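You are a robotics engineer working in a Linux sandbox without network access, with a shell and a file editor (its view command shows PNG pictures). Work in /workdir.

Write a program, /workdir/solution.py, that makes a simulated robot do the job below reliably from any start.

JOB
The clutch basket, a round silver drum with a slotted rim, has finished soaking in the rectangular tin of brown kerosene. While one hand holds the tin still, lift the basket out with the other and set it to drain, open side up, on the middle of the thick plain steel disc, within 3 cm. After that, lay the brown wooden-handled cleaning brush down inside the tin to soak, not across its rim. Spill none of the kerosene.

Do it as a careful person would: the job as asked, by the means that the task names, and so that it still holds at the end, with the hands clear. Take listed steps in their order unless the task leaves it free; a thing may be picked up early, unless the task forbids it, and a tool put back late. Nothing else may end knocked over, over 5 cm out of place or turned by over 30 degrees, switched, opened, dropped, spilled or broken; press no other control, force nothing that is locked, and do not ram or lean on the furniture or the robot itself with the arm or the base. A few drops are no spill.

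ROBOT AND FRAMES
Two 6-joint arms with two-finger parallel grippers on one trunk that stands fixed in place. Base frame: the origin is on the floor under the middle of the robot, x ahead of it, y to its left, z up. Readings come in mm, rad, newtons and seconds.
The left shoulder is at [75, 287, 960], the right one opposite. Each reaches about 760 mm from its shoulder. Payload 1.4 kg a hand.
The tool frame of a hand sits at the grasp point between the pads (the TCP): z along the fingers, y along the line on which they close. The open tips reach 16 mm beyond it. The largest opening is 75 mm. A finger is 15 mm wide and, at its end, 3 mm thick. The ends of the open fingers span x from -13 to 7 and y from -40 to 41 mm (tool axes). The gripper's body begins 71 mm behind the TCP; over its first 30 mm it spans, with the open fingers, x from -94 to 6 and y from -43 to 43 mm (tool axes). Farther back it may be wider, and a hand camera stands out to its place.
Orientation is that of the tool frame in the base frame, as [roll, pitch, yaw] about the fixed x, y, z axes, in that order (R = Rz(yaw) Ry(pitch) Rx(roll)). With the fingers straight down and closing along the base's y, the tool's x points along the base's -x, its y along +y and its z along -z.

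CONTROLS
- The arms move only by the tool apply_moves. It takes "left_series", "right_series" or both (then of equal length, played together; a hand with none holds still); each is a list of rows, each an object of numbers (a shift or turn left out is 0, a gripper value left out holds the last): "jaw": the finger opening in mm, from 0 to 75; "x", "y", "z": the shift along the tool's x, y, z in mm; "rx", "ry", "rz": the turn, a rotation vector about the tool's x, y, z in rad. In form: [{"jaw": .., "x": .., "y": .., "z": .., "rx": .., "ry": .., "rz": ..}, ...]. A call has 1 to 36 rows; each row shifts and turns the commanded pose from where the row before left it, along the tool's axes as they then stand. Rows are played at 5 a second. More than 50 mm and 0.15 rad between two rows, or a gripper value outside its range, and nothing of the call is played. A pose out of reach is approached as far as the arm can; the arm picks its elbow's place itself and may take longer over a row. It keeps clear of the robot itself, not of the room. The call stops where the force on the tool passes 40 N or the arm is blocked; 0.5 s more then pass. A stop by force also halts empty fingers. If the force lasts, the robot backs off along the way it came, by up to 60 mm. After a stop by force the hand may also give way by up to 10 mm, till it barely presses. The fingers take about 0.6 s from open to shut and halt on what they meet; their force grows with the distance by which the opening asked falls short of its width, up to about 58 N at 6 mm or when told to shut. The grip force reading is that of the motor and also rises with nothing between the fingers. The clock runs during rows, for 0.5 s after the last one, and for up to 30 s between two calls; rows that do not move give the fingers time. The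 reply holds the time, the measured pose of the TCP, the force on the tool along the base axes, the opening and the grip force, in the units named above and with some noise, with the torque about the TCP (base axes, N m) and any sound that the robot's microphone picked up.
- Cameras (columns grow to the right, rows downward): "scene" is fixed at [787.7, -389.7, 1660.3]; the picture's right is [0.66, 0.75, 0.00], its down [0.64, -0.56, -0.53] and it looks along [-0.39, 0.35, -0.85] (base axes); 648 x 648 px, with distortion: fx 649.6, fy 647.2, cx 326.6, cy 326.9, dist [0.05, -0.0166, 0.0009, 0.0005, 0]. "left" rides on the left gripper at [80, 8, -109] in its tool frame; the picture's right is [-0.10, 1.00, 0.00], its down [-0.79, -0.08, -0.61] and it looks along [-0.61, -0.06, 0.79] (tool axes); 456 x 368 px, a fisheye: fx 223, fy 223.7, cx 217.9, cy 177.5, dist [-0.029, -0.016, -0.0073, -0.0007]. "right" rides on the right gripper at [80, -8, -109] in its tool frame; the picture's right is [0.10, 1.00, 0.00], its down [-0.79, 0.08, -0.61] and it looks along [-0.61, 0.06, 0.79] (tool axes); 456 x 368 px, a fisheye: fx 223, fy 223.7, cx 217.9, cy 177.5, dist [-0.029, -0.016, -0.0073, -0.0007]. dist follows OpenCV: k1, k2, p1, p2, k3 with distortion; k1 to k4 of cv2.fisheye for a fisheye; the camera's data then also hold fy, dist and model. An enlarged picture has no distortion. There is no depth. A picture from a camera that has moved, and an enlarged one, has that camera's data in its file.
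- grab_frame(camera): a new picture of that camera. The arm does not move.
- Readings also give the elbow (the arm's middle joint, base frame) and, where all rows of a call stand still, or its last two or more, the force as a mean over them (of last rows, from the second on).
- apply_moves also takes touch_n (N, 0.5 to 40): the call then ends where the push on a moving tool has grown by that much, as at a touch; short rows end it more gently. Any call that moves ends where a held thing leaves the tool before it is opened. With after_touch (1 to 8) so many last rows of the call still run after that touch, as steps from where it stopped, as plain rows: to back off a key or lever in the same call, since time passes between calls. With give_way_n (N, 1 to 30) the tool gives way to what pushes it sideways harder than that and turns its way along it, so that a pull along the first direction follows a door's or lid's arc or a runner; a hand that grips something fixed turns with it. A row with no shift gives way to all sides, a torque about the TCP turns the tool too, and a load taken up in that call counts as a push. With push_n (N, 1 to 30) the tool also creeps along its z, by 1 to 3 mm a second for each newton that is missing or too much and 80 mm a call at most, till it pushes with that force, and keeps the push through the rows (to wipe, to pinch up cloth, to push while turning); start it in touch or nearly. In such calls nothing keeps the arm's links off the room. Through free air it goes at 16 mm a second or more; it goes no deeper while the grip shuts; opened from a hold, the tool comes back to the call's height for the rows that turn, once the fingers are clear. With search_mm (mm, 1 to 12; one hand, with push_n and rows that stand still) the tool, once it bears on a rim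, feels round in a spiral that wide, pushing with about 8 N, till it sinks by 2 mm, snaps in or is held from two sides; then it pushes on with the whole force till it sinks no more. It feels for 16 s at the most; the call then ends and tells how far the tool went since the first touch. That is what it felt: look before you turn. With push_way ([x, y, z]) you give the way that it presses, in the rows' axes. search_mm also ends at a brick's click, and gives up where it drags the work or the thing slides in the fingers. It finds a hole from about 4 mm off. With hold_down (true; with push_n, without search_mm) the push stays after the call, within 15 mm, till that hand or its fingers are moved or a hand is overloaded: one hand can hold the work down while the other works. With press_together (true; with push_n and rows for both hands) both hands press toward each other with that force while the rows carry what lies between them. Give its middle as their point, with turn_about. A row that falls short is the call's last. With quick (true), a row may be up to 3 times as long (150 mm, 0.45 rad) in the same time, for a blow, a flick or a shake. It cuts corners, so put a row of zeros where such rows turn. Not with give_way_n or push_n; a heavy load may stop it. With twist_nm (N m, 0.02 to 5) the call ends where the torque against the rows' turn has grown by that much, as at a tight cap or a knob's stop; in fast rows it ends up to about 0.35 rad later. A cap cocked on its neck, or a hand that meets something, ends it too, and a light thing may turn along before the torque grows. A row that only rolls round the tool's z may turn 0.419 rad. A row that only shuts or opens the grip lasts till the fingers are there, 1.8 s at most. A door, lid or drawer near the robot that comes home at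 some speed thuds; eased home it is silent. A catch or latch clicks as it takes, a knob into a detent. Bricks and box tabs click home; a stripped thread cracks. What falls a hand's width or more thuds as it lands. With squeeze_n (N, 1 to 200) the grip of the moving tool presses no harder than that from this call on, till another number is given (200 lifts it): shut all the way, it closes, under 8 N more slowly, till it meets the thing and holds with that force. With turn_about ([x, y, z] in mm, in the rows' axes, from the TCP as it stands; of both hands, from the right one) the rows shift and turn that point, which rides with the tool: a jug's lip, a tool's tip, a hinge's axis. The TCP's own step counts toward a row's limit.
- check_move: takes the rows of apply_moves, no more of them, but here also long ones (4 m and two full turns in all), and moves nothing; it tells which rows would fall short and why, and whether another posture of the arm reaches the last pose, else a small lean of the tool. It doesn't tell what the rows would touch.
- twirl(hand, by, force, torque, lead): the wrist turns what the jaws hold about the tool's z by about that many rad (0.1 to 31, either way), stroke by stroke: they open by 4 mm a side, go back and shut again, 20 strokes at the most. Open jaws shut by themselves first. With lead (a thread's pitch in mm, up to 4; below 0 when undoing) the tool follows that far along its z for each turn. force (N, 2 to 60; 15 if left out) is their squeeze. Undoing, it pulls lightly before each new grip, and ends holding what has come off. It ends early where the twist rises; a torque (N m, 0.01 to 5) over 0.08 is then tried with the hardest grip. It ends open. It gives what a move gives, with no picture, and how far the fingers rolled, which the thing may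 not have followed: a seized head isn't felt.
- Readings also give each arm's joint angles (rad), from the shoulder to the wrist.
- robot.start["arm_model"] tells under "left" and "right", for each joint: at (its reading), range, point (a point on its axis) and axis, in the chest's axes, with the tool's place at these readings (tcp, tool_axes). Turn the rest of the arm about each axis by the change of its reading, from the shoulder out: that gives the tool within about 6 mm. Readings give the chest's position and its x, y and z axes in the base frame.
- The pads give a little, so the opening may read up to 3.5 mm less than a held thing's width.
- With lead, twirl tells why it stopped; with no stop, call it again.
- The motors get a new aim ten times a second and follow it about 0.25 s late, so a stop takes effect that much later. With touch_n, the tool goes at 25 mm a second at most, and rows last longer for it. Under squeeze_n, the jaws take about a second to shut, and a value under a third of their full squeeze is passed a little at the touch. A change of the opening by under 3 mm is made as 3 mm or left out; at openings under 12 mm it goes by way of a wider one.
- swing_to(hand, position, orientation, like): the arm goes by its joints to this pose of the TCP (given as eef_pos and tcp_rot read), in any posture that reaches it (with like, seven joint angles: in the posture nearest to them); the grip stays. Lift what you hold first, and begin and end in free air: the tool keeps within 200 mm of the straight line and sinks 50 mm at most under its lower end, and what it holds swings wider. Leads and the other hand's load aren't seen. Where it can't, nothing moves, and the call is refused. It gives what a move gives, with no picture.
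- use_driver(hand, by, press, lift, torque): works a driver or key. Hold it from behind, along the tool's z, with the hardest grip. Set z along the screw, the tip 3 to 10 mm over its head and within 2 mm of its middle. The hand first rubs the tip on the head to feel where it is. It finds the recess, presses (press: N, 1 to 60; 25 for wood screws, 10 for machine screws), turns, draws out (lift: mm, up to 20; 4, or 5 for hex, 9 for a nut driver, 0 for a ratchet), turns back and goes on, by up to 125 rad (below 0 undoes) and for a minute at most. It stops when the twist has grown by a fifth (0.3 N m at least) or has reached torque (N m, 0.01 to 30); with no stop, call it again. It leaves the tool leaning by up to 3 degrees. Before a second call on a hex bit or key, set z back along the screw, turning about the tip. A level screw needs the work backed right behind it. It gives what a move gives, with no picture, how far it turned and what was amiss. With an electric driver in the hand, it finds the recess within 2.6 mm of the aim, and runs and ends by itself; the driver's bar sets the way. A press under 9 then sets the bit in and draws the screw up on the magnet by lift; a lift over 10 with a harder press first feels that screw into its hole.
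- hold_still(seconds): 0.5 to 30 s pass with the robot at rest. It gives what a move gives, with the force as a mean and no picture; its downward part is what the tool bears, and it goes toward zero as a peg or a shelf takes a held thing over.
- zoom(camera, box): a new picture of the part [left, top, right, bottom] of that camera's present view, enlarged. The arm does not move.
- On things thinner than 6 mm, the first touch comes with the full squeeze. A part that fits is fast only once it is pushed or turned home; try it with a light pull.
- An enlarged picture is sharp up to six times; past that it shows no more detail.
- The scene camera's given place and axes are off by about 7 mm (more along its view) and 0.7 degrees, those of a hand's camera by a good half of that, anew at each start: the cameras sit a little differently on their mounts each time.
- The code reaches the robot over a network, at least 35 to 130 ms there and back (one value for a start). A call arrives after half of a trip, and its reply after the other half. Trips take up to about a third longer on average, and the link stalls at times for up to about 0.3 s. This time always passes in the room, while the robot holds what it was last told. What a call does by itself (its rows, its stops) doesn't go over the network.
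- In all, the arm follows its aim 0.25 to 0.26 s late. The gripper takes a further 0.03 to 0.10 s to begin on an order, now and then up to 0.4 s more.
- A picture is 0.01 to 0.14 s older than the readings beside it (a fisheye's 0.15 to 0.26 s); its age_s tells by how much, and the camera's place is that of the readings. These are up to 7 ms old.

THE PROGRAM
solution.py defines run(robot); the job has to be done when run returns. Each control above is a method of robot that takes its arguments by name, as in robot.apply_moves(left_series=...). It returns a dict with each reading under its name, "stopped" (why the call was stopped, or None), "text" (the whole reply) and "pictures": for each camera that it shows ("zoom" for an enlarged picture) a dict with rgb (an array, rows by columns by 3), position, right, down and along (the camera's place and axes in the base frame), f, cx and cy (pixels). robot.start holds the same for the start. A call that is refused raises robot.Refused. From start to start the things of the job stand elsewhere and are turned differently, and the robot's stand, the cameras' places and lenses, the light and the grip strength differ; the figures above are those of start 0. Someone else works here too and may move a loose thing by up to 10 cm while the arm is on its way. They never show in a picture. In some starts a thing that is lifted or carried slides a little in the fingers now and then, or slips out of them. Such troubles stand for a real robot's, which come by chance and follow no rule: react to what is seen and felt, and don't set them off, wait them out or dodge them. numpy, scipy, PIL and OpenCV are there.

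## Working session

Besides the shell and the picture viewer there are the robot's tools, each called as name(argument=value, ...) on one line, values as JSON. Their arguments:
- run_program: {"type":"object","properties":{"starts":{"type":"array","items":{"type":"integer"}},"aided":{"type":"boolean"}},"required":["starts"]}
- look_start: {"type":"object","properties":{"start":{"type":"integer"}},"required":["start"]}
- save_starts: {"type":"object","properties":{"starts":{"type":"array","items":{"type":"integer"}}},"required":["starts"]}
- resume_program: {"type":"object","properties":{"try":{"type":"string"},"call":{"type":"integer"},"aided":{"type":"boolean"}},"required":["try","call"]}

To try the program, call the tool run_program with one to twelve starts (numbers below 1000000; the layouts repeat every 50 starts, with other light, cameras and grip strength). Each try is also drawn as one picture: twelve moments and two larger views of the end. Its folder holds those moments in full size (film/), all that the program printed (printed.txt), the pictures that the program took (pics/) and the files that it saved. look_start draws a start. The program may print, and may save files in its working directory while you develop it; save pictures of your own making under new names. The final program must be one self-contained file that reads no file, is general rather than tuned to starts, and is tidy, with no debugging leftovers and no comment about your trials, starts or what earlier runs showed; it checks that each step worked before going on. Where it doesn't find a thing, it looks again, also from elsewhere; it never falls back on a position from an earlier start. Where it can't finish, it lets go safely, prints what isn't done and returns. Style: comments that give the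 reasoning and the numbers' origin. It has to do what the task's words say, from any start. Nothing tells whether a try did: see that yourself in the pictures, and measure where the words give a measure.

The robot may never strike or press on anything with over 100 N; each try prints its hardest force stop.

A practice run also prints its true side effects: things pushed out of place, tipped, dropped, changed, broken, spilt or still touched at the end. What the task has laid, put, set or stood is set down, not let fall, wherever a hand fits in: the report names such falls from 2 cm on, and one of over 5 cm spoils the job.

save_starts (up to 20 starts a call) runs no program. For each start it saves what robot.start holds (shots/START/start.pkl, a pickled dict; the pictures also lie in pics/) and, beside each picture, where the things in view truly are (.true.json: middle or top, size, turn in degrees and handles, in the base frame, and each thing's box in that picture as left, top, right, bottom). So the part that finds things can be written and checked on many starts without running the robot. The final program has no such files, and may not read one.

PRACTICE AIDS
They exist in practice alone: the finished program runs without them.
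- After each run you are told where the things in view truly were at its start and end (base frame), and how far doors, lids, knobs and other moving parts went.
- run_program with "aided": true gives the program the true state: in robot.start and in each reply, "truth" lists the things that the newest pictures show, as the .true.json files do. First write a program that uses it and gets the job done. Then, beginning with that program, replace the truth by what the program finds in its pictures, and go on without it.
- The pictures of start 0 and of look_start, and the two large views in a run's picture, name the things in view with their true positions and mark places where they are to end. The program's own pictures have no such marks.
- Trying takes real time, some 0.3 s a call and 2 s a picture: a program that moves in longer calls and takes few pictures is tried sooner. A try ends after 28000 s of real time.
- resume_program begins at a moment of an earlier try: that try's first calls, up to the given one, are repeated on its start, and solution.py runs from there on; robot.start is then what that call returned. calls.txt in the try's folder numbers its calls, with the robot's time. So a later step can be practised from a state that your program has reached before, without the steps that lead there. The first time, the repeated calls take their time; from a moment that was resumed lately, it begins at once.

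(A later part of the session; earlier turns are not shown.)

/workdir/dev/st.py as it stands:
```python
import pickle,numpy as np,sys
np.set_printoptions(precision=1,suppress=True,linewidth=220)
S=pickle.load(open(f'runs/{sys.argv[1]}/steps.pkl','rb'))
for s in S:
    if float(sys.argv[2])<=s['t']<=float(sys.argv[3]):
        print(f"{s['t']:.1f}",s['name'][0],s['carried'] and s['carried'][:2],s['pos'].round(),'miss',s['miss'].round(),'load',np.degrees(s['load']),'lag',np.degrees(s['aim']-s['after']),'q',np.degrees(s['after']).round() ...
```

```bash
cd /workdir && cut -c1-175 runs/031_start121/log.txt | sed -n '5,125p'
```

```text
  7.7 left plan [450.2 119.1 825. ] az0 t37
 10.3 #4 spot tin left m0.66 [523.3  13.8 835. ] y2 p-0 r0 hand [ 4.3 -1.1 -1.5  1.3  1.   1.4] T[510.0, 20.0, 797.0] y-90.0 s0
 18.8 #5 spot tin left m0.67 [522.2  14.5 835. ] y1 p-0 r0 hand [ 0.1 -0.  -0.7  0.4 -0.1  0.1] T[510.0, 20.0, 797.0] y-90.0 s0
 23.0 #6 spot tin left m0.66 [523.   12.4 835. ] y2 p-0 r0 hand [-0.   0.1  0.7 -0.3  0.5 -0. ] T[510.0, 20.0, 797.0] y-90.0 s0
 26.5 left lowered [469.8 114.8 825. ] az2 t37 [ 0.9  1.5 -0.6  0.1  0.   0.1]
 30.3 left grip 3.7
 31.5 right plan [485.6 -43.5 800.4] az-15 t26
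 34.5 #7 spot tin right m0.65 [518.6  11.1 835. ] y1 p-0 r0 hand [ 6.7  2.5  4.1 -2.  -2.7  2. ] T[510.0, 20.0, 797.0] y-90.0 s0
 34.5 #8 spot basket right m0.75 [520.3  11.6 807. ] y0 p-0 r0 hand [ 0.  -0.1 -0.8  0.1 -0.1  0.1] T[510.0, 20.0, 785.0] y-90.0 s0
 42.3 #9 spot tin right m0.69 [517.7  11.9 835. ] y1 p-0 r0 hand [ 0.1 -0.1  0.1 -0.3  0.1 -0. ] T[510.0, 20.0, 797.0] y-90.0 s0
 42.3 #10 spot basket right m0.80 [519.7  12.6 807. ] y1 p-0 r0 hand [ 0.  -0.1 -0.6  0.1 -0.2  0.1] T[510.0, 20.0, 785.0] y-90.0 s0
 47.3 #11 spot tin right m0.56 [517.9  12.7 835. ] y1 p-0 r0 hand [-0.  -0.   0.   0.2  0.7 -0. ] T[510.0, 20.0, 797.0] y-90.0 s0
 47.3 #12 spot basket right m0.73 [518.5  13.6 807. ] y1 p-0 r0 hand [ 0.1 -0.1 -1.1  0.  -0.5 -0.1] T[510.0, 20.0, 785.0] y-90.0 s0
 51.0 right lowered [503.7 -45.2 806.4] az-14 t26 [-0.4  0.5 -1.6  0.1  0.   0.1]
 54.2 right touch -4.9 [ 0.5  0.3 -4.9  0.1 -0.1  0.1]
 56.9 right grip 5.4
 61.1 right MISS [503.9 -45.8 806.4] az-14 t26 [-5.9 -3.5 -5.7 -0.8  1.3  0.1] [ 0.  -2.2 -0.9 -0.6  0.   0.1]
 70.3   ! play the right hand stopped short: stopped in row 4 (right hand): the held thing left the tool; the commanded pose is now the measured one
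 70.3   ! move the right hand stopped short: stopped in row 4 (right hand): the held thing left the tool; the commanded pose is now the measured one
 72.5 right release [522.5 -36.3 941.1] az-14 t33
 74.4 right anchor [0.  0.1 0.  0.  0.  0. ] [ 0.  -0.7  4.8  0.3 -0.5 -0.1]
 74.4 #13 spot tin right m0.41 [511.5   9.9 835. ] y1 p-0 r0 hand [ 0.4  0.2  1.5  0.7 -0.2 -0.1] T[511.0, 17.0, 797.0] y-90.0 s0
 74.4 #14 spot tin right m0.53 [507.3  28.6 835. ] y2 p-0 r0 hand [  9.4  10.3 -19.7   0.   -2.1  -0.2] T[511.0, 17.0, 797.0] y-90.0 s0
 74.4 #15 spot basket right m0.30 [518.4 -20.5 811.5] y156 p-12 r-2 hand [-0.  -0.1  0.8 -0.   0.1  0. ] T[506.0, -11.0, 785.0] y-95.0 s0
 85.0 #16 spot tin right m0.55 [519.3  30.1 835. ] y2 p-0 r0 hand [ -8.3  -1.3 -11.3   0.   -4.3   0.7] T[511.0, 17.0, 797.0] y-90.0 s0
 85.0 #17 spot tin right m0.57 [515.4  29.6 835. ] y2 p-0 r0 hand [-11.7  -1.9 -12.6   0.   -4.3   0.9] T[511.0, 17.0, 797.0] y-90.0 s0
 85.0 #18 spot basket right m0.70 [531.7  -6.8 794.3] y-4 p-4 r0 hand [-0.5 -0.1  2.  -0.1  0.4  0.1] T[506.0, -11.0, 785.0] y-95.0 s0
 85.0   ! move the right hand does not reach that far
 99.0   ! move the right hand does not reach that far
100.2 left release [469.2 113.  822.2] az3 t36
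103.2 left anchor [ 0.  -0.2  0.   0.   0.   0. ] [-1.7 -0.6 -7.2  0.3  0.8 -0.3]
103.2 #19 spot tin left m0.52 [524.2  11.3 835. ] y2 p-0 r0 hand [ 0.2 -0.1 -1.3  0.1  0.2 -0.1] T[511.0, 17.0, 797.0] y-90.0 s0
103.2 #20 spot tin left m0.52 [521.5  23.1 835. ] y3 p-0 r0 hand [-3.6 11.  -1.5  0.1  0.2  0.6] T[511.0, 17.0, 797.0] y-90.0 s0
110.1 left plan [520.5  52.7 786.9] az11 t30
111.6   ! play the left hand stopped short: out of reach
111.6   ! move the left hand stopped short: out of reach
113.5 left anchor [ 0.  -0.2 -0.6  0.   0.   0. ] [ -4.5   4.4 -12.3   1.2   1.7   0.1]
114.7 left release [471.8  61.2 923.6] az10 t30
116.6 left anchor [ 0.  0. -0.  0.  0.  0.] [-0.8  0.4 -6.1  0.4  0.6  0. ]
116.6 #21 spot tin left m0.53 [521.2   9.7 835. ] y2 p-0 r0 hand [ 0.2  0.1  1.5 -0.2  0.3  0.1] T[511.0, 17.0, 797.0] y-90.0 s0
116.6 #22 spot tin left m0.55 [524.8  12.  835. ] y1 p-0 r0 hand [-1.  -1.1  3.7  1.4 -2.1  0.6] T[511.0, 17.0, 797.0] y-90.0 s0
124.1 left plan [520.5  52.7 786.9] az11 t30
125.2   ! play the left hand stopped short: out of reach
125.2   ! move the left hand stopped short: out of reach
126.2 left anchor [ 0.  0. -0.  0.  0.  0.] [-0.1  0.1 -0.1  0.   0.  -0. ]
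127.6 left release [476.2  57.8 942.6] az10 t30
128.6 left anchor [ 0.  0. -0.  0.  0.  0.] [-0.2  0.1 -0.1  0.   0.  -0. ]
128.6 #23 spot tin left m0.52 [521.2   9.3 835. ] y2 p-0 r0 hand [-0.   0.   0.8  0.1 -0.1  0. ] T[511.0, 17.0, 797.0] y-90.0 s0
128.6 #24 spot tin left m0.53 [522.8  11.2 835. ] y1 p-0 r0 hand [-2.7 -2.5  3.4  2.  -2.2  0.6] T[511.0, 17.0, 797.0] y-90.0 s0
135.8 left plan [520.5  52.7 786.9] az11 t30
136.7   ! play the left hand stopped short: out of reach
136.7   ! move the left hand stopped short: out of reach
138.6 left anchor [ 0.1  0.  -0.5  0.2  0.   0. ] [-0.2  2.1 -4.4  0.2  0.3  0. ]
140.6 right anchor [ 0.   0.3 -0.3  0.2  0.   0. ] [-0.4 -1.1  4.3  0.5 -0.7 -0.1]
141.8 left plan [468.3 111.8 825. ] az2 t37
144.5 #25 spot tin left m0.48 [525.1  12.5 835. ] y2 p-0 r0 hand [ 0.1 -0.  -0.7  0.5 -0.8  0.2] T[511.0, 17.0, 797.0] y-90.0 s0
144.5 #26 spot tin left m0.50 [516.3  11.  835. ] y2 p-0 r0 hand [  8.9  -2.4 -15.8   0.7  -4.    0.1] T[511.0, 17.0, 797.0] y-90.0 s0
152.6 #27 spot tin left m0.50 [525.   12.1 835. ] y2 p-0 r0 hand [ 0.   0.   0.6 -0.1 -0.   0. ] T[511.0, 17.0, 797.0] y-90.0 s0
152.6 #28 spot tin left m0.50 [525.2  12.4 835. ] y2 p-0 r0 hand [-0.2  0.2  0.8 -0.1 -0.   0.1] T[511.0, 17.0, 797.0] y-90.0 s0
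160.4 left lowered [472.1 114.7 825. ] az2 t37 [-1.1  0.4 -0.8  0.2  0.6 -0.1]
163.9 left grip 3.4
165.0   ! move the right hand does not reach that far
166.3 left release [470.7 113.1 822.2] az1 t37
169.2 left anchor [ 0.  -0.1 -0.1  0.   0.   0. ] [-0.9  1.3 -7.4  0.4  0.8 -0. ]
169.2 #29 spot tin left m0.52 [524.4   7.6 835. ] y1 p-0 r0 hand [ 0.   0.3 -1.  -0.2  0.5  0.1] T[511.0, 13.0, 797.0] y-90.0 s0
169.2 #30 spot tin left m0.53 [525.   10.3 835. ] y2 p-0 r0 hand [-0.   2.8 -1.  -0.2  0.5  0.4] T[511.0, 13.0, 797.0] y-90.0 s0
176.4 left plan [520.5  52.7 786.9] az11 t30
177.9   ! play the left hand stopped short: out of reach
177.9   ! move the left hand stopped short: out of reach
178.9 left anchor [-0.  -0.1 -0.1  0.   0.   0. ] [-1.  -0.4 -0.4  0.1  0.1  0.1]
180.7 left release [477.3  53.7 906.2] az10 t31
181.7 left anchor [-0.  -0.1 -0.1  0.   0.   0. ] [-0.4  0.2 -1.5  0.1  0.2 -0. ]
181.7 #31 spot tin left m0.48 [523.    7.2 835. ] y1 p-0 r0 hand [ 0.1  0.   0.9 -0.2  0.5  0. ] T[511.0, 13.0, 797.0] y-90.0 s0
181.7 #32 spot tin left m0.48 [525.    7.8 835. ] y1 p-0 r0 hand [-1.  -0.2  3.2 -0.5 -1.6 -0.4] T[511.0, 13.0, 797.0] y-90.0 s0
189.0 left plan [520.5  52.7 786.9] az11 t30
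189.9   ! play the left hand stopped short: out of reach
189.9   ! move the left hand stopped short: out of reach
190.9 left anchor [-0.  -0.1 -0.1  0.   0.   0. ] [-0.4  0.2 -1.4  0.1  0.2 -0. ]
192.2 left release [477.   52.6 907.2] az10 t30
193.3 left anchor [-0.  -0.1 -0.1  0.   0.   0. ] [-0.4  0.2 -1.5  0.1  0.2 -0. ]
193.3 #33 spot tin left m0.47 [526.1   8.6 835. ] y2 p-0 r0 hand [-0.3 -0.1  3.3 -0.1 -1.7  0.1] T[511.0, 13.0, 797.0] y-90.0 s0
193.3 #34 spot tin left m0.47 [524.2   7.3 835. ] y3 p-0 r0 hand [-2.  -0.2  1.1 -0.6 -2.2  0.9] T[511.0, 13.0, 797.0] y-90.0 s0
200.8 left plan [520.5  52.7 786.9] az11 t30
201.6   ! play the left hand stopped short: out of reach
201.6   ! move the left hand stopped short: out of reach
202.7 left anchor [-0.  -0.1 -0.1  0.   0.   0. ] [-0.1  0.8 -1.5  0.2  0.2 -0. ]
204.7 right anchor [ 0.  -0.1  0.3  0.1  0.1  0.1] [ 2.5  3.8 -1.2  0.4 -0.   0.4]
206.0 left plan [473.1 111.1 825. ] az2 t37
207.6 #35 spot tin left m0.49 [525.    9.7 835. ] y1 p-0 r0 hand [ 0.  -0.  -4.2  0.4  0.6  0. ] T[511.0, 13.0, 797.0] y-90.0 s0
207.6 #36 spot tin left m0.50 [525.6   9.2 835. ] y2 p-0 r0 hand [ 0.7 -0.8 -4.6  0.4  0.5  0.1] T[511.0, 13.0, 797.0] y-90.0 s0
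217.2 #37 spot tin left m0.48 [524.4   8.5 835. ] y1 p-0 r0 hand [ 0.   0.1 -0.1 -0.2  0.2  0.1] T[511.0, 13.0, 797.0] y-90.0 s0
217.2 #38 spot tin left m0.48 [524.9   9.3 835. ] y1 p-0 r0 hand [ 0.3  0.6 -0.4 -0.3  0.2  0.3] T[511.0, 13.0, 797.0] y-90.0 s0
225.5 left lowered [472.4 111.5 825. ] az1 t37 [-1.9  1.1 -1.5  0.   0.4  0.1]
229.3 left grip 3.4
230.3 right plan [512.6 -64.2 786. ] az-19 t44
232.8 #39 spot tin right m0.41 [463.7   5.9 835. ] y-91 p-0 r0 hand [-0.3 -0.3  1.9  0.5  0.5  0.3] T[511.0, 9.0, 797.0] y-91.0 s0
232.8 #40 spot tin right m0.56 [502.8  27.2 835. ] y-1 p-0 r0 hand [-1.4 -1.9  2.1  2.1 -2.4  1.4] T[511.0, 9.0, 797.0] y-91.0 s0
232.8 #41 spot basket right m0.33 [510.7 -21.7 801. ] y-1 p-2 r3 hand [-0.3 -0.1  1.  -0.1  0.1  0. ] T[506.0, -19.0, 785.0] y-97.0 s0
243.1 #42 spot tin right m0.51 [497.5  29.1 835. ] y-2 p-0 r0 hand [ 4.  -1.8 -8.9 -1.6  0.2 -1.1] T[511.0, 9.0, 797.0] y-91.0 s0
243.1 #43 spot tin right m0.52 [499.   28.6 835. ] y-2 p-0 r0 hand [ 5.8 -2.6 -9.5 -1.5  0.1 -1.2] T[511.0, 9.0, 797.0] y-91.0 s0
243.1 #44 spot basket right m0.30 [499.9 -21.5 804.2] y-3 p-2 r4 hand [ 0.   0.   0.5 -0.1 -0.   0. ] T[506.0, -19.0, 785.0] y-97.0 s0
256.9 #45 spot tin right m0.59 [504.4   4.1 835. ] y0 p-0 r0 hand [-1.4 -1.9 -1.5  1.3 -0.9  0.4] T[511.0, 9.0, 797.0] y-91.0 s0
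256.9 #46 spot basket right m0.28 [509.4 -42.  805. ] y-1 p-1 r2 hand [-0.   0.   0.3  0.   0.   0.1] T[506.0, -19.0, 785.0] y-97.0 s0
264.3 right anchor [ 0.   0.  -0.5  0.5 -0.   0. ] [ 0.2  0.  -2.8 -0.1 -0.2 -0.2]
264.3 #47 spot basket scene m0.80 [497.2 -23.6 807. ] y-7 p-0 r0 hand [ 0.   0.   0.1 -0.   0.   0. ] T[506.0, -19.0, 785.0] y-97.0 s0
266.5 right plan [553.6 -45.9 799. ] az68 t47
270.9 #48 spot tin right m0.35 [527.2  -4.1 835. ] y-6 p-0 r0 hand [-0.   0.2  0.2  0.6  0.2 -0. ] T[511.0, 9.0, 797.0] y-91.0 s0
270.9 #49 spot tin right m0.51 [503.9   0.9 835. ] y-1 p-0 r0 hand [ 3.4  5.1 12.   0.5 12.9  1.6] T[511.0, 9.0, 797.0] y-91.0 s0
270.9 #50 spot basket right m0.60 [511.7  -9.9 796.9] y-5 p2 r3 hand [-0.2 -0.7  1.6 -0.4  0.2  0. ] T[506.0, -19.0, 785.0] y-97.0 s0
270.9 right plan [490.7 -66.4 786.4] az-20 t41
283.8 #51 spot tin right m0.34 [508.1  15.4 835. ] y-88 p-0 r0 hand [ 0.1  0.2 -0.6 -0.3 -1.5  0.2] T[511.0, 9.0, 797.0] y-91.0 s0
283.8 #52 spot tin right m0.52 [503.   10.8 835. ] y-1 p-0 r0 hand [ -0.  -15.5   6.7   0.2  -9.2  -1.4] T[511.0, 9.0, 797.0] y-91.0 s0
283.8 #53 spot basket right m0.36 [509.9 -34.5 803.6] y-3 p-1 r2 hand [-0.4 -0.1  0.6 -0.1  0.2 -0. ] T[506.0, -19.0, 785.0] y-97.0 s0
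294.1 #54 spot tin right m0.46 [498.2  11.6 835. ] y-1 p-0 r0 hand [ 3.3 -0.9 -5.7 -1.7  3.7 -1.2] T[511.0, 9.0, 797.0] y-91.0 s0
294.1 #55 spot tin right m0.47 [499.4  13.3 835. ] y-2 p-0 r0 hand [  5.8  -4.3 -16.   -0.9  -1.1  -0.7] T[511.0, 9.0, 797.0] y-91.0 s0
294.1 #56 spot basket right m0.20 [497.9 -23.9 801.5] y-18 p1 r-4 hand [ 0.1 -0.1  0.9 -0.  -0.2 -0.2] T[506.0, -19.0, 785.0] y-97.0 s0
307.6 #57 spot tin right m0.58 [501.1   3.2 835. ] y1 p-0 r0 hand [-2.   6.4 -5.4  0.2 -4.5  1.1] T[511.0, 9.0, 797.0] y-91.0 s0
307.6 #58 spot basket right m0.29 [508.  -26.2 802.8] y-13 p-3 r-2 hand [ 0.   0.   0.7  0.2 -0.  -0.2] T[506.0, -19.0, 785.0] y-97.0 s0
315.2 right anchor [-0.   0.  -0.6  0.3  0.   0. ] [-1.2 -0.2 -6.9 -0.5  0.5 -0. ]
315.2 #59 spot basket scene m0.90 [497.  -23.8 807. ] y-7 p-0 r0 hand [ 0.   0.   0.6 -0.   0.   0. ] T[506.0, -19.0, 785.0] y-97.0 s0
317.4 right plan [553.4 -46.2 799.4] az68 t44
```

View /workdir/runs/031_start121/film.png

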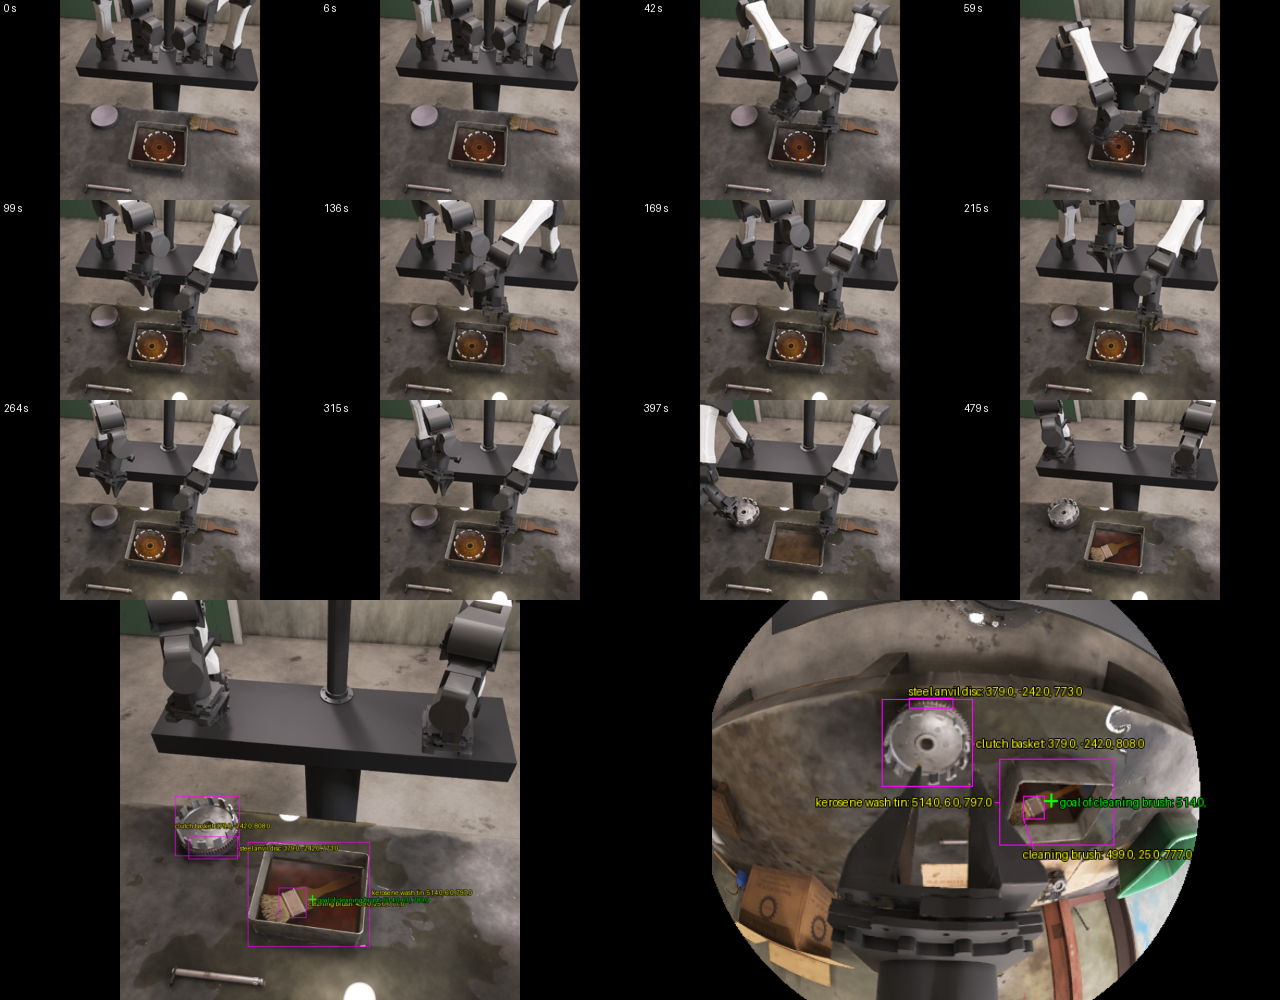

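```bash
cd /workdir && ls runs/031_start121/film runs/031_start121/pics | head -60 | tr '\n' ' '; sed -n 28,62p runs/031_start121/calls.txt | cut -c1-200; cat dev/full.py; python3 dev/st.py 031_start121 56 100 | cut -c1-200
```

```text
runs/031_start121/film: 00_0s.png 01_6s.png 02_42s.png 03_59s.png 04_99s.png 05_136s.png 06_169s.png 07_215s.png 08_264s.png 09_315s.png 10_397s.png 11_479s.png  runs/031_start121/pics: 000_left.json 000_left.png 000_right.json 000_right.png 000_scene.json 000_scene.png 001_scene.json 001_scene.png 002_scene.json 002_scene.png 003_scene.json 003_scene.png 004_scene.json 004_scene.png 007_left.json 007_left.png 011_left.json 011_left.png 016_left.json 016_left.png 023_right.json 023_right.png 026_right.json 026_right.png 031_right.json 031_right.png 058_right.json 058_right.png 061_right.json 061_right.png 067_left.json 067_left.png 077_left.json 077_left.png 086_left.json 086_left.png 098_left.json 098_left.png 102_left.json 102_left.png 112_left.json 112_left.png 121_left.json 121_left.png 130_left.json 28 51.0 s apply_moves
29 52.2 s apply_moves
30 53.2 s apply_moves
31 54.2 s apply_moves
32 55.6 s apply_moves
33 56.9 s apply_moves
34 58.0 s apply_moves
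35 59.0 s apply_moves
36 60.0 s apply_moves
37 61.1 s apply_moves
38 62.3 s apply_moves
39 63.3 s apply_moves
40 64.3 s apply_moves
41 65.8 s apply_moves
42 67.0 s apply_moves
43 68.4 s apply_moves
44 70.3 s apply_moves
45 71.3 s apply_moves
46 72.5 s apply_moves
47 73.5 s apply_moves
48 74.4 s swing_to
49 74.5 s grab_frame
50 85.0 s apply_moves
51 85.1 s grab_frame
52 99.0 s apply_moves
53 100.2 s apply_moves
54 102.3 s apply_moves
55 103.2 s swing_to
56 103.2 s grab_frame
57 110.1 s apply_moves
58 111.6 s apply_moves
59 112.6 s apply_moves
60 113.5 s swing_to
61 114.7 s apply_moves
62 115.7 s apply_moves
# whole recorded views, upright, with the hidden part darkened and the recorded fit in green
from t_rec import *
ims=[]
for a in sys.argv[1:]:
    run,n=a.split(':');r=pickle.load(open(f'runs/{run}/rec.pkl','rb'))[int(n)];v=mkview(r)
    th={t.name:t for t in job_things()}[r['name']];b=Sighting(*r['result']);p=v.tool@inverse(b.tool)@b.pose;k=1.5
    im=np.clip(255*(v.picture['rgb']/255.)**.7,0,255)
    im[v.open==0]*=(1,.6,.6)
    im=cv2.resize(im.astype(np.uint8),None,fx=k,fy=k,interpolation=cv2.INTER_CUBIC)
    for q in (v.project(place(p,th.shape.points))+.5)*k-.5: cv2.circle(im,tuple(map(int,q.round())),0,(0,255,0),-1)
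    if im.shape[0]<600: im=im[::-1,::-1]
    ims.append(im[:552,:684] if im.shape[0]<600 else im[250:802,150:834])
while len(ims)%2: ims.append(ims[0]*0)
Image.fromarray(np.vstack([np.hstack(ims[i:i+2]) for i in range(0,len(ims),2)])).save('dev/a.png')
58.0 r ba [504. -46. 806.] miss [-1. -1. -8. -0.  1.  0.] load [ 0.   0.4  0.2 -0.4  0.   0.1] lag [-0.1 -1.3  0.   0.2  0.  -0.1] q [ 32.  52.  72.  40. 106.  46.]
59.0 r ba [504. -46. 806.] miss [-2. -1. -8. -0.  1. -0.] load [ 0.  -0.7  0.2 -0.1  0.   0.1] lag [-0.  -2.3  0.5  0.4  0.2  0.1] q [ 32.  52.  72.  40. 106.  46.]
60.0 r ba [504. -46. 806.] miss [-6. -4. -6. -1.  1.  0.] load [ 0.  -1.7  0.2  0.   0.   0.1] lag [-0.1 -2.5 -0.7 -0.1 -0.1 -0. ] q [ 32.  51.  73.  41. 106.  46.]
61.1 r ba [504. -46. 806.] miss [-6. -4. -6. -1.  1.  0.] load [ 0.  -1.9 -0.3  0.   0.   0.1] lag [-0.  -2.8 -1.3 -0.9  0.   0.4] q [ 32.  51.  73.  41. 106.  46.]
62.3 r ba [503. -48. 821.] miss [-7. -6. -4. -2.  2.  0.] load [ 0.  -2.2 -0.9 -0.6  0.   0.1] lag [-0.2 -3.2 -1.2 -2.2 -0.3  0.3] q [ 31.  49.  71.  44. 106.  46.]
63.3 r ba [503. -48. 821.] miss [-4. -2. -2. -1.  1.  0.] load [-0.  -2.6 -0.9 -1.9  0.   0.1] lag [-0.1 -3.4 -0.7 -3.2 -0.4  0.8] q [ 32.  49.  71.  43. 106.  46.]
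64.3 r ba [503. -48. 821.] miss [-0. -1.  1. -0.  0.  0.] load [-0.  -2.8 -0.9 -2.8 -0.2  0.5] lag [ 0.  -3.2 -0.9 -3.1 -0.4  1.1] q [ 31.  49.  72.  42. 106.  46.]
65.8 r ba [502. -51. 846.] miss [-6. -6. -8. -1.  1. -0.] load [-0.  -2.8 -0.9 -2.8 -0.2  0.8] lag [ 0.  -3.8 -2.1 -3.  -0.3  0.9] q [ 31.  47.  71.  47. 106.  46.]
67.0 r ba [502. -51. 846.] miss [-2. -1.  0. -0.  0.  0.] load [-0.  -3.2 -1.8 -2.8 -0.2  0.8] lag [ 0.1 -3.5 -2.6 -3.2 -0.2  1. ] q [ 31.  46.  71.  46. 106.  46.]
68.4 r ba [502. -51. 871.] miss [ 1.  0.  3. -0. -0. -0.] load [-0.  -3.2 -2.3 -2.8 -0.2  0.8] lag [-0.1 -3.8 -1.9 -3.1 -0.4  0.9] q [ 31.  45.  66.  52. 106.  46.]
71.3 r None [523. -36. 943.] miss [ 0.  1. -2.  0. -0.  0.] load [ 0.   0.4  0.4 -0.4  0.   0.1] lag [-0.1  0.5 -0.3  0.3  0.   0.1] q [ 31.  41.  60.  52. 105.  46.]
73.5 r None [522. -36. 941.] miss [-0. -0. -2. -0.  0.  0.] load [ 0.   0.4  0.4 -0.4  0.   0.1] lag [ 0.   0.5 -0.2  0.1  0.   0.2] q [ 31.  41.  60.  52. 105.  46.]
85.0 r None [ 454.  -20. 1009.] miss [-0. -0. -3. -0.  1.  0.] load [0.  0.1 0.  0.  0.  0. ] lag [ 0.1 -1.  -0.1 -0.   0.3  0.3] q [ 37.  30.  57.  70. 107.  52.]
```

```bash
cd /workdir && python3 dev/full.py 031_start121:11 031_start121:14 031_start121:17 031_start121:19 && grep -n "play the right" runs/0[23]*/log.txt | wc -l; grep -h -A6 "! play the right hand stopped" runs/02[2-6]*/log.txt runs/03*/log.txt | grep -e "right release" -e "spot basket" | cut -c1-160 | head -80
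```

```text
20
217.0 right release [ 547.4 -262.3  981.7] az-27 t42
217.9 #31 spot basket right m0.50 [ 560.4 -283.   831.1] y-27 p2 r13 hand [ 0.3  1.9 -1.  -0.6  1.  -1.1] T[554.0, -280.0, 797.0] y-113.0 s14
226.3 #32 spot basket right m0.57 [ 554.3 -289.9  833. ] y-25 p2 r13 hand [ 0.4  0.4 -0.3  0.1 -0.1  0.1] T[554.0, -280.0, 797.0] y-113.0 s14
230.6 #33 spot basket right m0.55 [ 555.3 -291.   830.3] y-25 p2 r13 hand [-0.1  0.1  0.4  0.  -0.   0. ] T[554.0, -280.0, 797.0] y-113.0 s14
 61.5 right release [617.8 -92.6 889.9] az-15 t43
 63.4 #13 spot basket right m0.59 [615.9 -57.8 807. ] y-8 p-0 r0 hand [ 0.   0.1 -1.   0.3  0.1 -0. ] T[606.0, -52.0, 785.0] y-97.0 s0
 73.9 right release [ 642.4 -153.9  957.2] az-17 t57
 74.9 #10 spot basket right m0.20 [ 651.8 -100.3  807.4] y-3 p-0 r-1 hand [ 0.2 -0.1 -0.1 -0.  -0.1 -0.1] T[616.0, 47.0, 785.0] y-76.0 s0
 77.3 #11 spot basket right m0.20 [ 656.7 -100.6  807.4] y-4 p2 r-1 hand [ 0.   0.6 -0.3  0.9 -0.7  0.2] T[616.0, 47.0, 785.0] y-76.0 s0
 81.9 #12 spot basket right m0.19 [ 658.2 -101.9  968.6] y-3 p-8 r4 hand [-1.3  1.8  5.3  3.8 -1.6  0.4] T[616.0, 47.0, 785.0] y-76.0 s0
 51.6 right release [622.1  14.5 900.5] az-17 t54
 52.6 #11 spot basket right m0.54 [602.2  51.3 807. ] y1 p-0 r0 hand [-0.   0.  -0.5 -0.2 -0.3  0.1] T[603.0, 54.0, 785.0] y-88.0 s0
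 50.9 right release [519.   23.3 886. ] az-16 t31
 52.1 #13 spot basket right m0.79 [519.1  56.3 807. ] y-6 p-0 r0 hand [-0.1 -0.  -0.8  0.3 -0.3  0.1] T[511.0, 51.0, 785.0] y-94.0 s0
 53.9 right release [552.3 -44.7 836.4] az-16 t34
 57.9 #11 spot basket right m0.83 [556.9  10.9 807. ] y0 p-0 r0 hand [-0.   0.1 -0.8  0.2 -0.2  0. ] T[553.0, 13.0, 785.0] y-89.0 s0
 56.8 right release [567.2  22.2 891.2] az-17 t43
 57.8 #14 spot basket right m0.75 [566.5  55.1 807. ] y-13 p-0 r0 hand [ 0.   0.  -0.8  0.  -0.3 -0. ] T[556.0, 49.0, 785.0] y-101.0 s0
 75.9 right release [ 618.  -199.1  947.7] az-15 t56
 77.8 #10 spot basket right m0.20 [ 614.1 -139.4  817.3] y1 p-15 r-0 hand [ 0.  -0.   0.1  0.  -0.  -0. ] T[601.0, -9.0, 785.0] y-74.0 s0
 82.0 #11 spot basket right m0.25 [ 630.1 -133.8  965.4] y-1 p-5 r8 hand [-0.2 -5.1  0.6 -3.1 -1.9 -1.7] T[601.0, -9.0, 785.0] y-74.0 s0
 88.9 #12 spot basket right m0.24 [ 627.4 -137.7  964.3] y-2 p-8 r5 hand [ 2.  -2.2  1.1 -0.6 -1.4 -0.9] T[601.0, -9.0, 785.0] y-74.0 s0
 61.7 right release [499.2 -40.6 838.5] az-16 t27
 64.5 #11 spot basket right m0.87 [502.4   5.2 807. ] y-0 p-0 r0 hand [-0.1  0.  -1.   0.2 -0.2  0.1] T[501.0, 10.0, 785.0] y-89.0 s0
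 67.8 right release [612.6 -33.9 890.7] az-16 t46
 69.7 #11 spot basket right m0.65 [605.2   6.9 807. ] y-2 p-0 r0 hand [ 0.1  0.2 -2.2  0.2  0.  -0.2] T[604.0, 6.0, 785.0] y-91.0 s0
101.1 right release [612.9 -34.9 884.4] az-17 t48
103.4 #17 spot basket right m0.65 [608.4   4.8 807. ] y-1 p-0 r0 hand [ 0.1  0.  -2.1  0.1 -0.  -0.2] T[607.0, 2.0, 785.0] y-90.0 s0
136.5 right release [613.4 -40.3 913.4] az-16 t52
138.4 #23 spot basket right m0.59 [603.4  11.3 807. ] y1 p-0 r0 hand [-0.   0.2 -1.6  0.   0.1 -0.1] T[601.0, 10.0, 785.0] y-88.0 s0
177.2 right release [ 631.6 -206.2  960.5] az-16 t51
179.2 #28 spot basket right m0.23 [ 645.7 -144.7  972.9] y-2 p-11 r8 hand [-0.1 -0.2  0.1 -0.1  0.   0. ] T[610.0, -7.0, 785.0] y-104.0 s0
183.1 #29 spot basket right m0.27 [ 643.9 -153.1  970.4] y-0 p-10 r-0 hand [ 0.4  3.6  2.3  2.5 -1.   0.6] T[610.0, -7.0, 785.0] y-104.0 s0
189.8 #30 spot basket right m0.27 [ 642.7 -143.4  969.6] y-3 p-8 r6 hand [ 1.3 -3.7  2.8 -0.5 -1.6 -0.6] T[610.0, -7.0, 785.0] y-104.0 s0
282.2 right release [620.3 -44.1 845.5] az1 t43
285.7 #46 spot basket right m0.66 [604.8  12.4 807. ] y-14 p-0 r0 hand [ 0.1  0.1 -4.1 -0.5 -0.2  0. ] T[602.0, 7.0, 785.0] y-102.0 s0
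375.5 right release [629.4 -40.2 888.2] az2 t46
377.6 #61 spot basket right m0.57 [605.1   3.9 807. ] y-15 p-0 r0 hand [ 0.2  0.1 -4.  -0.1 -0.1 -0.2] T[602.0, -1.0, 785.0] y-102.0 s0
 72.5 right release [522.5 -36.3 941.1] az-14 t33
 74.4 #15 spot basket right m0.30 [518.4 -20.5 811.5] y156 p-12 r-2 hand [-0.  -0.1  0.8 -0.   0.1  0. ] T[506.0, -11.0, 785.0] y-95.0 s0
 66.6 right release [561.3  22.7 888.7] az-17 t46
 68.6 #11 spot basket right m0.66 [557.   62.8 807. ] y-3 p-0 r0 hand [ 0.   0.1 -1.1  0.1 -0.  -0.3] T[557.0, 60.0, 785.0] y-91.0 s0
```

View /workdir/dev/a.png

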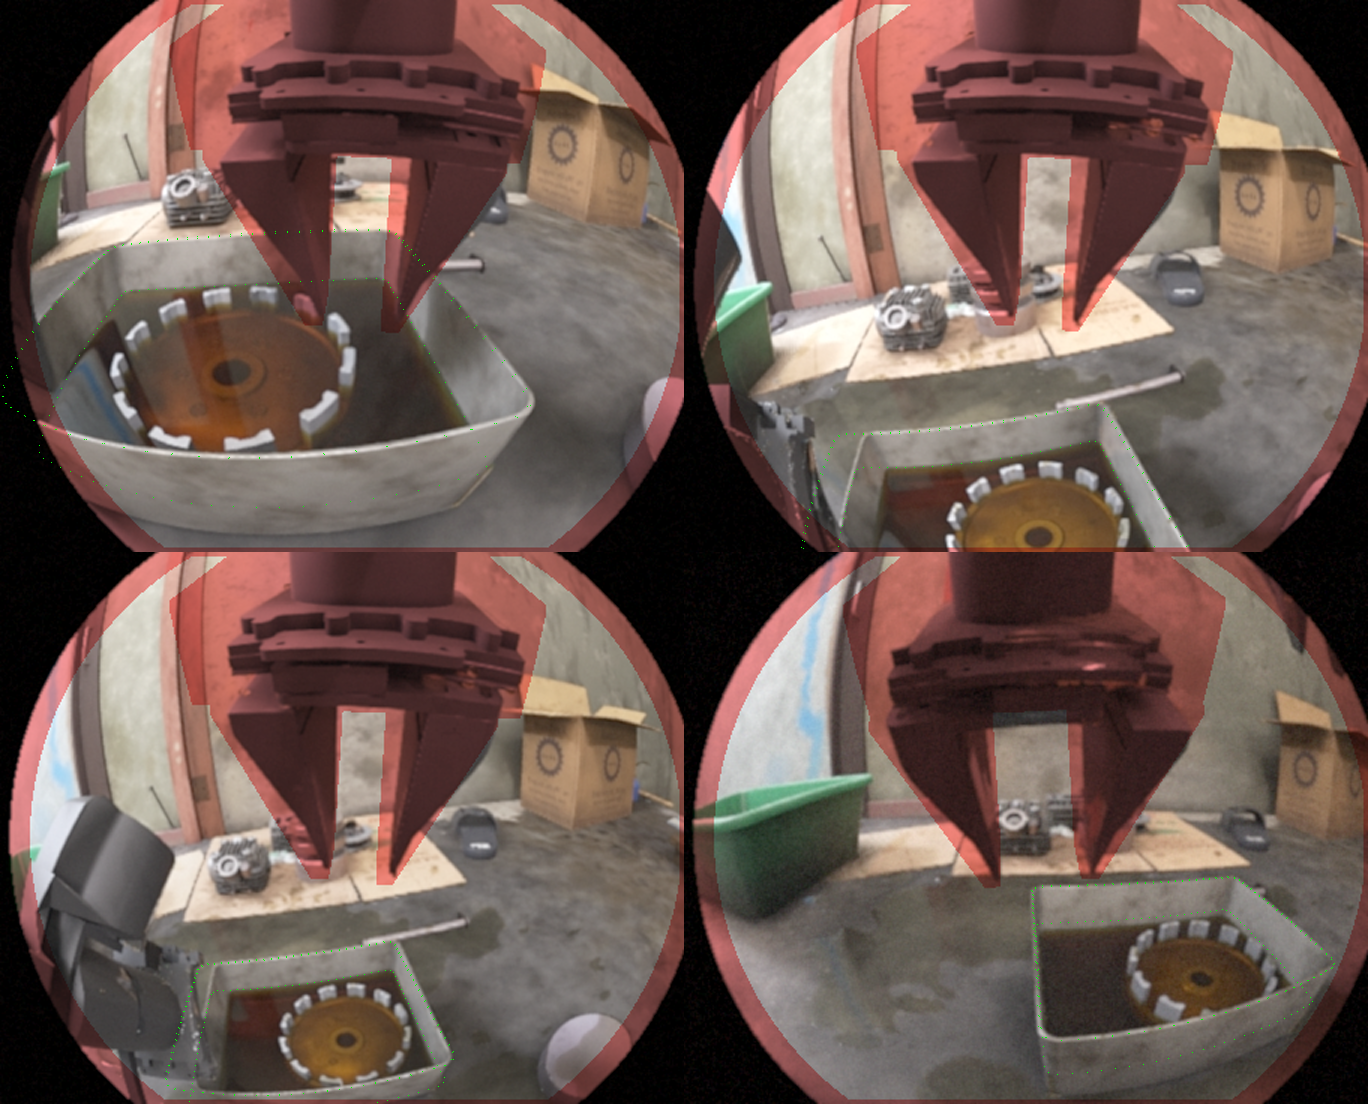

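```bash
cd /workdir && sed -n '/left release/,$p' runs/031_start213/log.txt | grep -v lowered | cut -c1-160 | head -32; echo; sed -n '/left release/,$p' runs/031_start263/log.txt | grep -v lowered | cut -c1-160 | head -48
```

```text
106.4 left release [515.4 179.4 821.9] az-1 t37
110.2 left anchor [ 0.  -0.3 -0.   0.   0.   0. ] [-1.2  0.4 -8.8  0.4  0.9  0. ]
110.2 #14 spot tin left m0.80 [565.5  71.5 835. ] y-1 p-0 r0 hand [ 0.1 -0.  -0.5 -0.   0.1 -0. ] T[560.0, 69.0, 797.0] y-90.0 s0
112.3 left plan [507.1  62.4 857.7] az-88 t24
116.9 #15 spot tin left m0.71 [565.3  67.  835. ] y-2 p-0 r0 hand [-0.1  0.2  3.   1.6 -1.3  0.1] T[560.0, 69.0, 797.0] y-90.0 s0
116.9 #16 spot brush left m0.26 [587.6  38.  847.8] y-3 p-0 r0 hand [ 0.1 -0.  -0.  -0.  -0.  -0. ] T[543.0, 459.0, 767.0] y-102.0 s1
120.7 #17 spot tin left m0.69 [565.   67.6 835. ] y-2 p-0 r0 hand [ 0.3 -0.5  1.2 -0.1  0.3 -0. ] T[560.0, 69.0, 797.0] y-90.0 s0
120.7 #18 spot brush left m0.28 [584.4  48.  847.7] y-1 p-0 r-0 hand [ 0.1 -0.  -0.  -0.  -0.   0. ] T[543.0, 459.0, 767.0] y-102.0 s1
126.2 #19 spot tin left m0.64 [564.3  68.  835. ] y-2 p-0 r0 hand [ 0.5 -0.3 -1.4 -0.2 -0.5  0.1] T[560.0, 69.0, 797.0] y-90.0 s0
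126.2 #20 spot brush left m0.20 [521.5  42.8 847.5] y101 p-0 r0 hand [ 0.   0.   0.  -0.  -0.  -0.2] T[543.0, 459.0, 767.0] y-102.0 s1
132.6 left anchor [0.  0.  0.1 0.  0.  0. ] [ 1.7  0.8 -0.3 -0.   0.  -0. ]
132.6 #21 spot brush scene m0.27 [508.3  31.  846.6] y-89 p-1 r-2 hand [ 0.   0.   1.3 -0.   0.  -0. ] T[543.0, 459.0, 767.0] y-102.0 s1
139.2 #22 spot brush left m0.22 [345.4 433.2 773.4] y-92 p0 r2 hand [ 0.  -0.1 -0.1 -0.1  0.  -0. ] T[543.0, 459.0, 767.0] y-102.0 s1
139.2 #23 spot brush scene m0.26 [503.8  44.9 787. ] y-84 p-7 r0 hand [ 0.   0.   0.2 -0.   0.  -0. ] T[543.0, 459.0, 767.0] y-102.0 s1
146.2 #24 spot brush left m0.15 [502.3  74.5 845.7] y89 p-3 r5 hand [ 0.  -0.1  0.3 -0.1 -0.2  0. ] T[543.0, 459.0, 767.0] y-102.0 s1
146.2 #25 spot brush scene m0.28 [503.4  42.8 786.7] y-85 p-7 r0 hand [ 0.   0.   2.8 -0.   0.  -0. ] T[543.0, 459.0, 767.0] y-102.0 s1
153.0 #26 spot brush left m0.26 [516.1  12.2 772.5] y-92 p-1 r0 hand [ 0.1 -0.1  0.3 -0.1 -0.1 -0.1] T[543.0, 459.0, 767.0] y-102.0 s1
153.0 #27 spot brush scene m0.27 [503.7  44.4 786.9] y-85 p-7 r0 hand [ 0.   0.   1.1 -0.   0.  -0. ] T[543.0, 459.0, 767.0] y-102.0 s1
161.2 #28 spot brush left m0.69 [552.  465.5 772.5] y-103 p-1 r0 hand [ 0.   0.1 -1.7 -0.5  0.3 -0.1] T[543.0, 459.0, 767.0] y-102.0 s1
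164.3 left plan [556.6 485.  776.3] az77 t40
169.3 #29 spot brush left m0.54 [546.4 478.6 772.5] y-103 p-1 r0 hand [ 0.  -0.   2.7 -0.   0.1 -0. ] T[543.0, 459.0, 767.0] y-102.0 s1
173.8 #30 spot brush left m0.51 [545.4 476.7 772.5] y-103 p-1 r0 hand [ 0.1  0.1  0.3  0.1  0.  -0. ] T[543.0, 459.0, 767.0] y-102.0 s1
180.8 left touch 4.7 [-0.6  1.4  4.7  0.6  0.2  0.4]
183.7 left grip 20.2
187.1 #31 held brush m0.56 [548.2 467.8 897.9] y-103 p-0 r1 slid [ 0.8 -7.8  6.9  1.1 -0.3 -0.7] open 20.2 T[547.0, 457.0, 886.0] y-102.0 s2
187.1 left plan [467.6 423.7 775.1] az111 t40
194.2   ! play the left hand stopped short: stopped in row 4 (left hand): the held thing left the tool; the commanded pose is now the measured one
194.2   ! lower the left hand stopped short: stopped in row 4 (left hand): the held thing left the tool; the commanded pose is now the measured one
196.4 left release [461.4 424.4 852. ] az111 t40
198.0 left MISS [461.4 424.4 900. ] az111 t40 [-2.6  0.2 -5.1 -0.2  1.1  0.1] [-0.1 -0.3 -0.3  0.2 -0.2 -0.2]
198.9 left anchor [-0.1  0.   0.   0.   0.  -0.2] [ 1.4 -1.7 -2.3 -0.1  0.   0.2]
198.9 #32 spot brush left m0.45 [466.5 415.8 772.5] y-70 p-1 r0 hand [ 0.  -0.  -2.2 -0.3  0.  -0. ] T[473.0, 400.0, 767.0] y-69.0 s1

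 99.2 left release [515.8 178.  826.7] az-5 t37
101.8 left anchor [ 0.  -0.3 -0.1  0.   0.   0. ] [-1.3  0.4 -8.7  0.3  0.9  0.1]
101.8 #15 spot tin left m0.80 [550.7  71.3 835. ] y-6 p-0 r0 hand [ 0.2 -0.1 -2.1 -0.1 -0.2  0.1] T[560.0, 70.0, 797.0] y-90.0 s0
103.6 left plan [565.6 480.2 776.3] az62 t40
107.8 #16 spot brush left m0.54 [536.3 466.9 772.5] y-107 p-1 r0 hand [-0.  -0.2  2.2  0.1 -0.1  0. ] T[543.0, 458.0, 767.0] y-102.0 s1
110.5 #17 spot brush left m0.57 [536.5 464.6 772.5] y-107 p-1 r0 hand [-0.   0.1 -1.3  0.1 -0.1 -0. ] T[543.0, 458.0, 767.0] y-102.0 s1
114.2 #18 spot brush left m0.60 [535.  465.  772.5] y-107 p-1 r0 hand [ 0.1 -0.  -0.4 -0.2 -0.2  0. ] T[543.0, 458.0, 767.0] y-102.0 s1
124.2 left touch -4.4 [ 1.5  0.4 -4.4  0.6 -0.6  0.2]
127.2 left grip 20.2
131.5 #19 held brush m0.60 [527.2 468.  905.1] y-123 p-2 r1 slid [-3.2  1.5  2.7 -0.6  0.2 -1. ] open 20.2 T[535.0, 461.0, 898.0] y-118.0 s2
133.7 left anchor [ 0.  -0.2 -0.4  0.   0.   0. ] [ -2.5  -0.7 -10.6  -0.2   1.2   0. ]
147.8 left touch -0.9 [ 1.1  0.5 -0.9 -0.  -0.5 -0.1]
150.2 left release [542.  485.3 772.8] az58 t40
153.7 #20 spot brush left m0.49 [530.1 470.1 772.5] y-123 p-1 r0 hand [ 0.  -0.1  1.5 -0.2  0.1 -0. ] T[538.0, 461.0, 767.0] y-118.0 s1
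155.6 left plan [540.9 487.  776.3] az57 t40
157.3 #21 spot brush left m0.48 [533.3 465.4 772.5] y-122 p-1 r0 hand [-0.  -0.  -0.7  0.2 -0.2 -0. ] T[538.0, 461.0, 767.0] y-118.0 s1
161.8 #22 spot brush left m0.50 [530.5 470.8 772.5] y-122 p-1 r0 hand [ 0.2 -0.3  0.3 -0.2 -0.1  0. ] T[538.0, 461.0, 767.0] y-118.0 s1
171.9 left touch 7.2 [ 3.4  1.7  7.2  0.3 -1.1  0.3]
174.7 left grip 19.7
178.0 #23 held brush m0.66 [528.1 469.5 890.9] y-121 p-1 r0 slid [-3.7 -2.1  4.1 -0.3 -0.1  1.4] open 19.7 T[536.0, 463.0, 882.0] y-115.0 s1
178.0 left plan [474.8 423.3 781.9] az109 t41
193.3 left touch 0.8 [ 2.1  0.3  0.8  0.2 -0.6  0.1]
195.7 left release [476.8 424.2 783.7] az109 t41
199.2 #24 spot brush left m0.46 [480.3 396.4 772.5] y-69 p-1 r0 hand [-0.  -0.3  1.7  0.  -0.  -0.1] T[494.0, 404.0, 767.0] y-67.0 s1
201.0 left plan [469.7 424.5 776.9] az-69 t27
210.7 #25 spot brush left m0.70 [499.  400.2 772.5] y-71 p-1 r0 hand [-1.3 -0.2 -5.3  0.3  1.  -0.2] T[494.0, 404.0, 767.0] y-67.0 s1
213.8 #26 spot brush left m0.77 [499.2 401.8 772.5] y-71 p-1 r0 hand [-0.  -0.1 -2.4  0.4  0.3  0. ] T[494.0, 404.0, 767.0] y-67.0 s1
220.7 #27 spot brush left m0.74 [498.9 406.1 772.5] y-71 p-1 r0 hand [ 0.  -0.3  1.3  0.5  0.2  0. ] T[494.0, 404.0, 767.0] y-67.0 s1
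231.1 left touch -8.0 [ 0.8  0.9 -8.   0.1 -0.3  0.1]
233.6 left grip 20.2
236.2 #28 held brush m0.42 [500.2 405.2 897.3] y-71 p-1 r-0 slid [ 2.9 -0.5 -1.3  0.  -0.1  0. ] open 20.2 T[496.0, 404.0, 894.0] y-68.0 s2
236.2 left plan [505.2 136.8 855.1] az-61 t16
241.0 #29 held brush m0.39 [522.7 112.1 904.2] y-61 p10 r0 slid [-0.7  0.7  0.9 -0.2 -0.2 -0.3] open 20.2 T[519.0, 115.0, 900.0] y-56.0 s11
241.0 #30 spot tin left m0.58 [559.9  63.3 835. ] y-5 p-0 r0 hand [-0.1  0.   2.4  0.2 -0.7  0.1] T[560.0, 70.0, 797.0] y-90.0 s0
255.8 left release [525.  111.4 804.3] az-60 t16
259.0 #31 spot tin left m0.63 [560.9  64.4 835. ] y-5 p-0 r0 hand [-0.1 -0.  -1.8  0.9  0.2 -0. ] T[560.0, 70.0, 797.0] y-90.0 s0
259.0 #32 spot brush left m0.54 [542.   90.  789.3] y-63 p-6 r-0 hand [-0.2  0.6 -2.3  0.3  0.1 -0. ] T[542.0, 89.0, 780.0] y-58.0 s7
265.3 cpu 44
```

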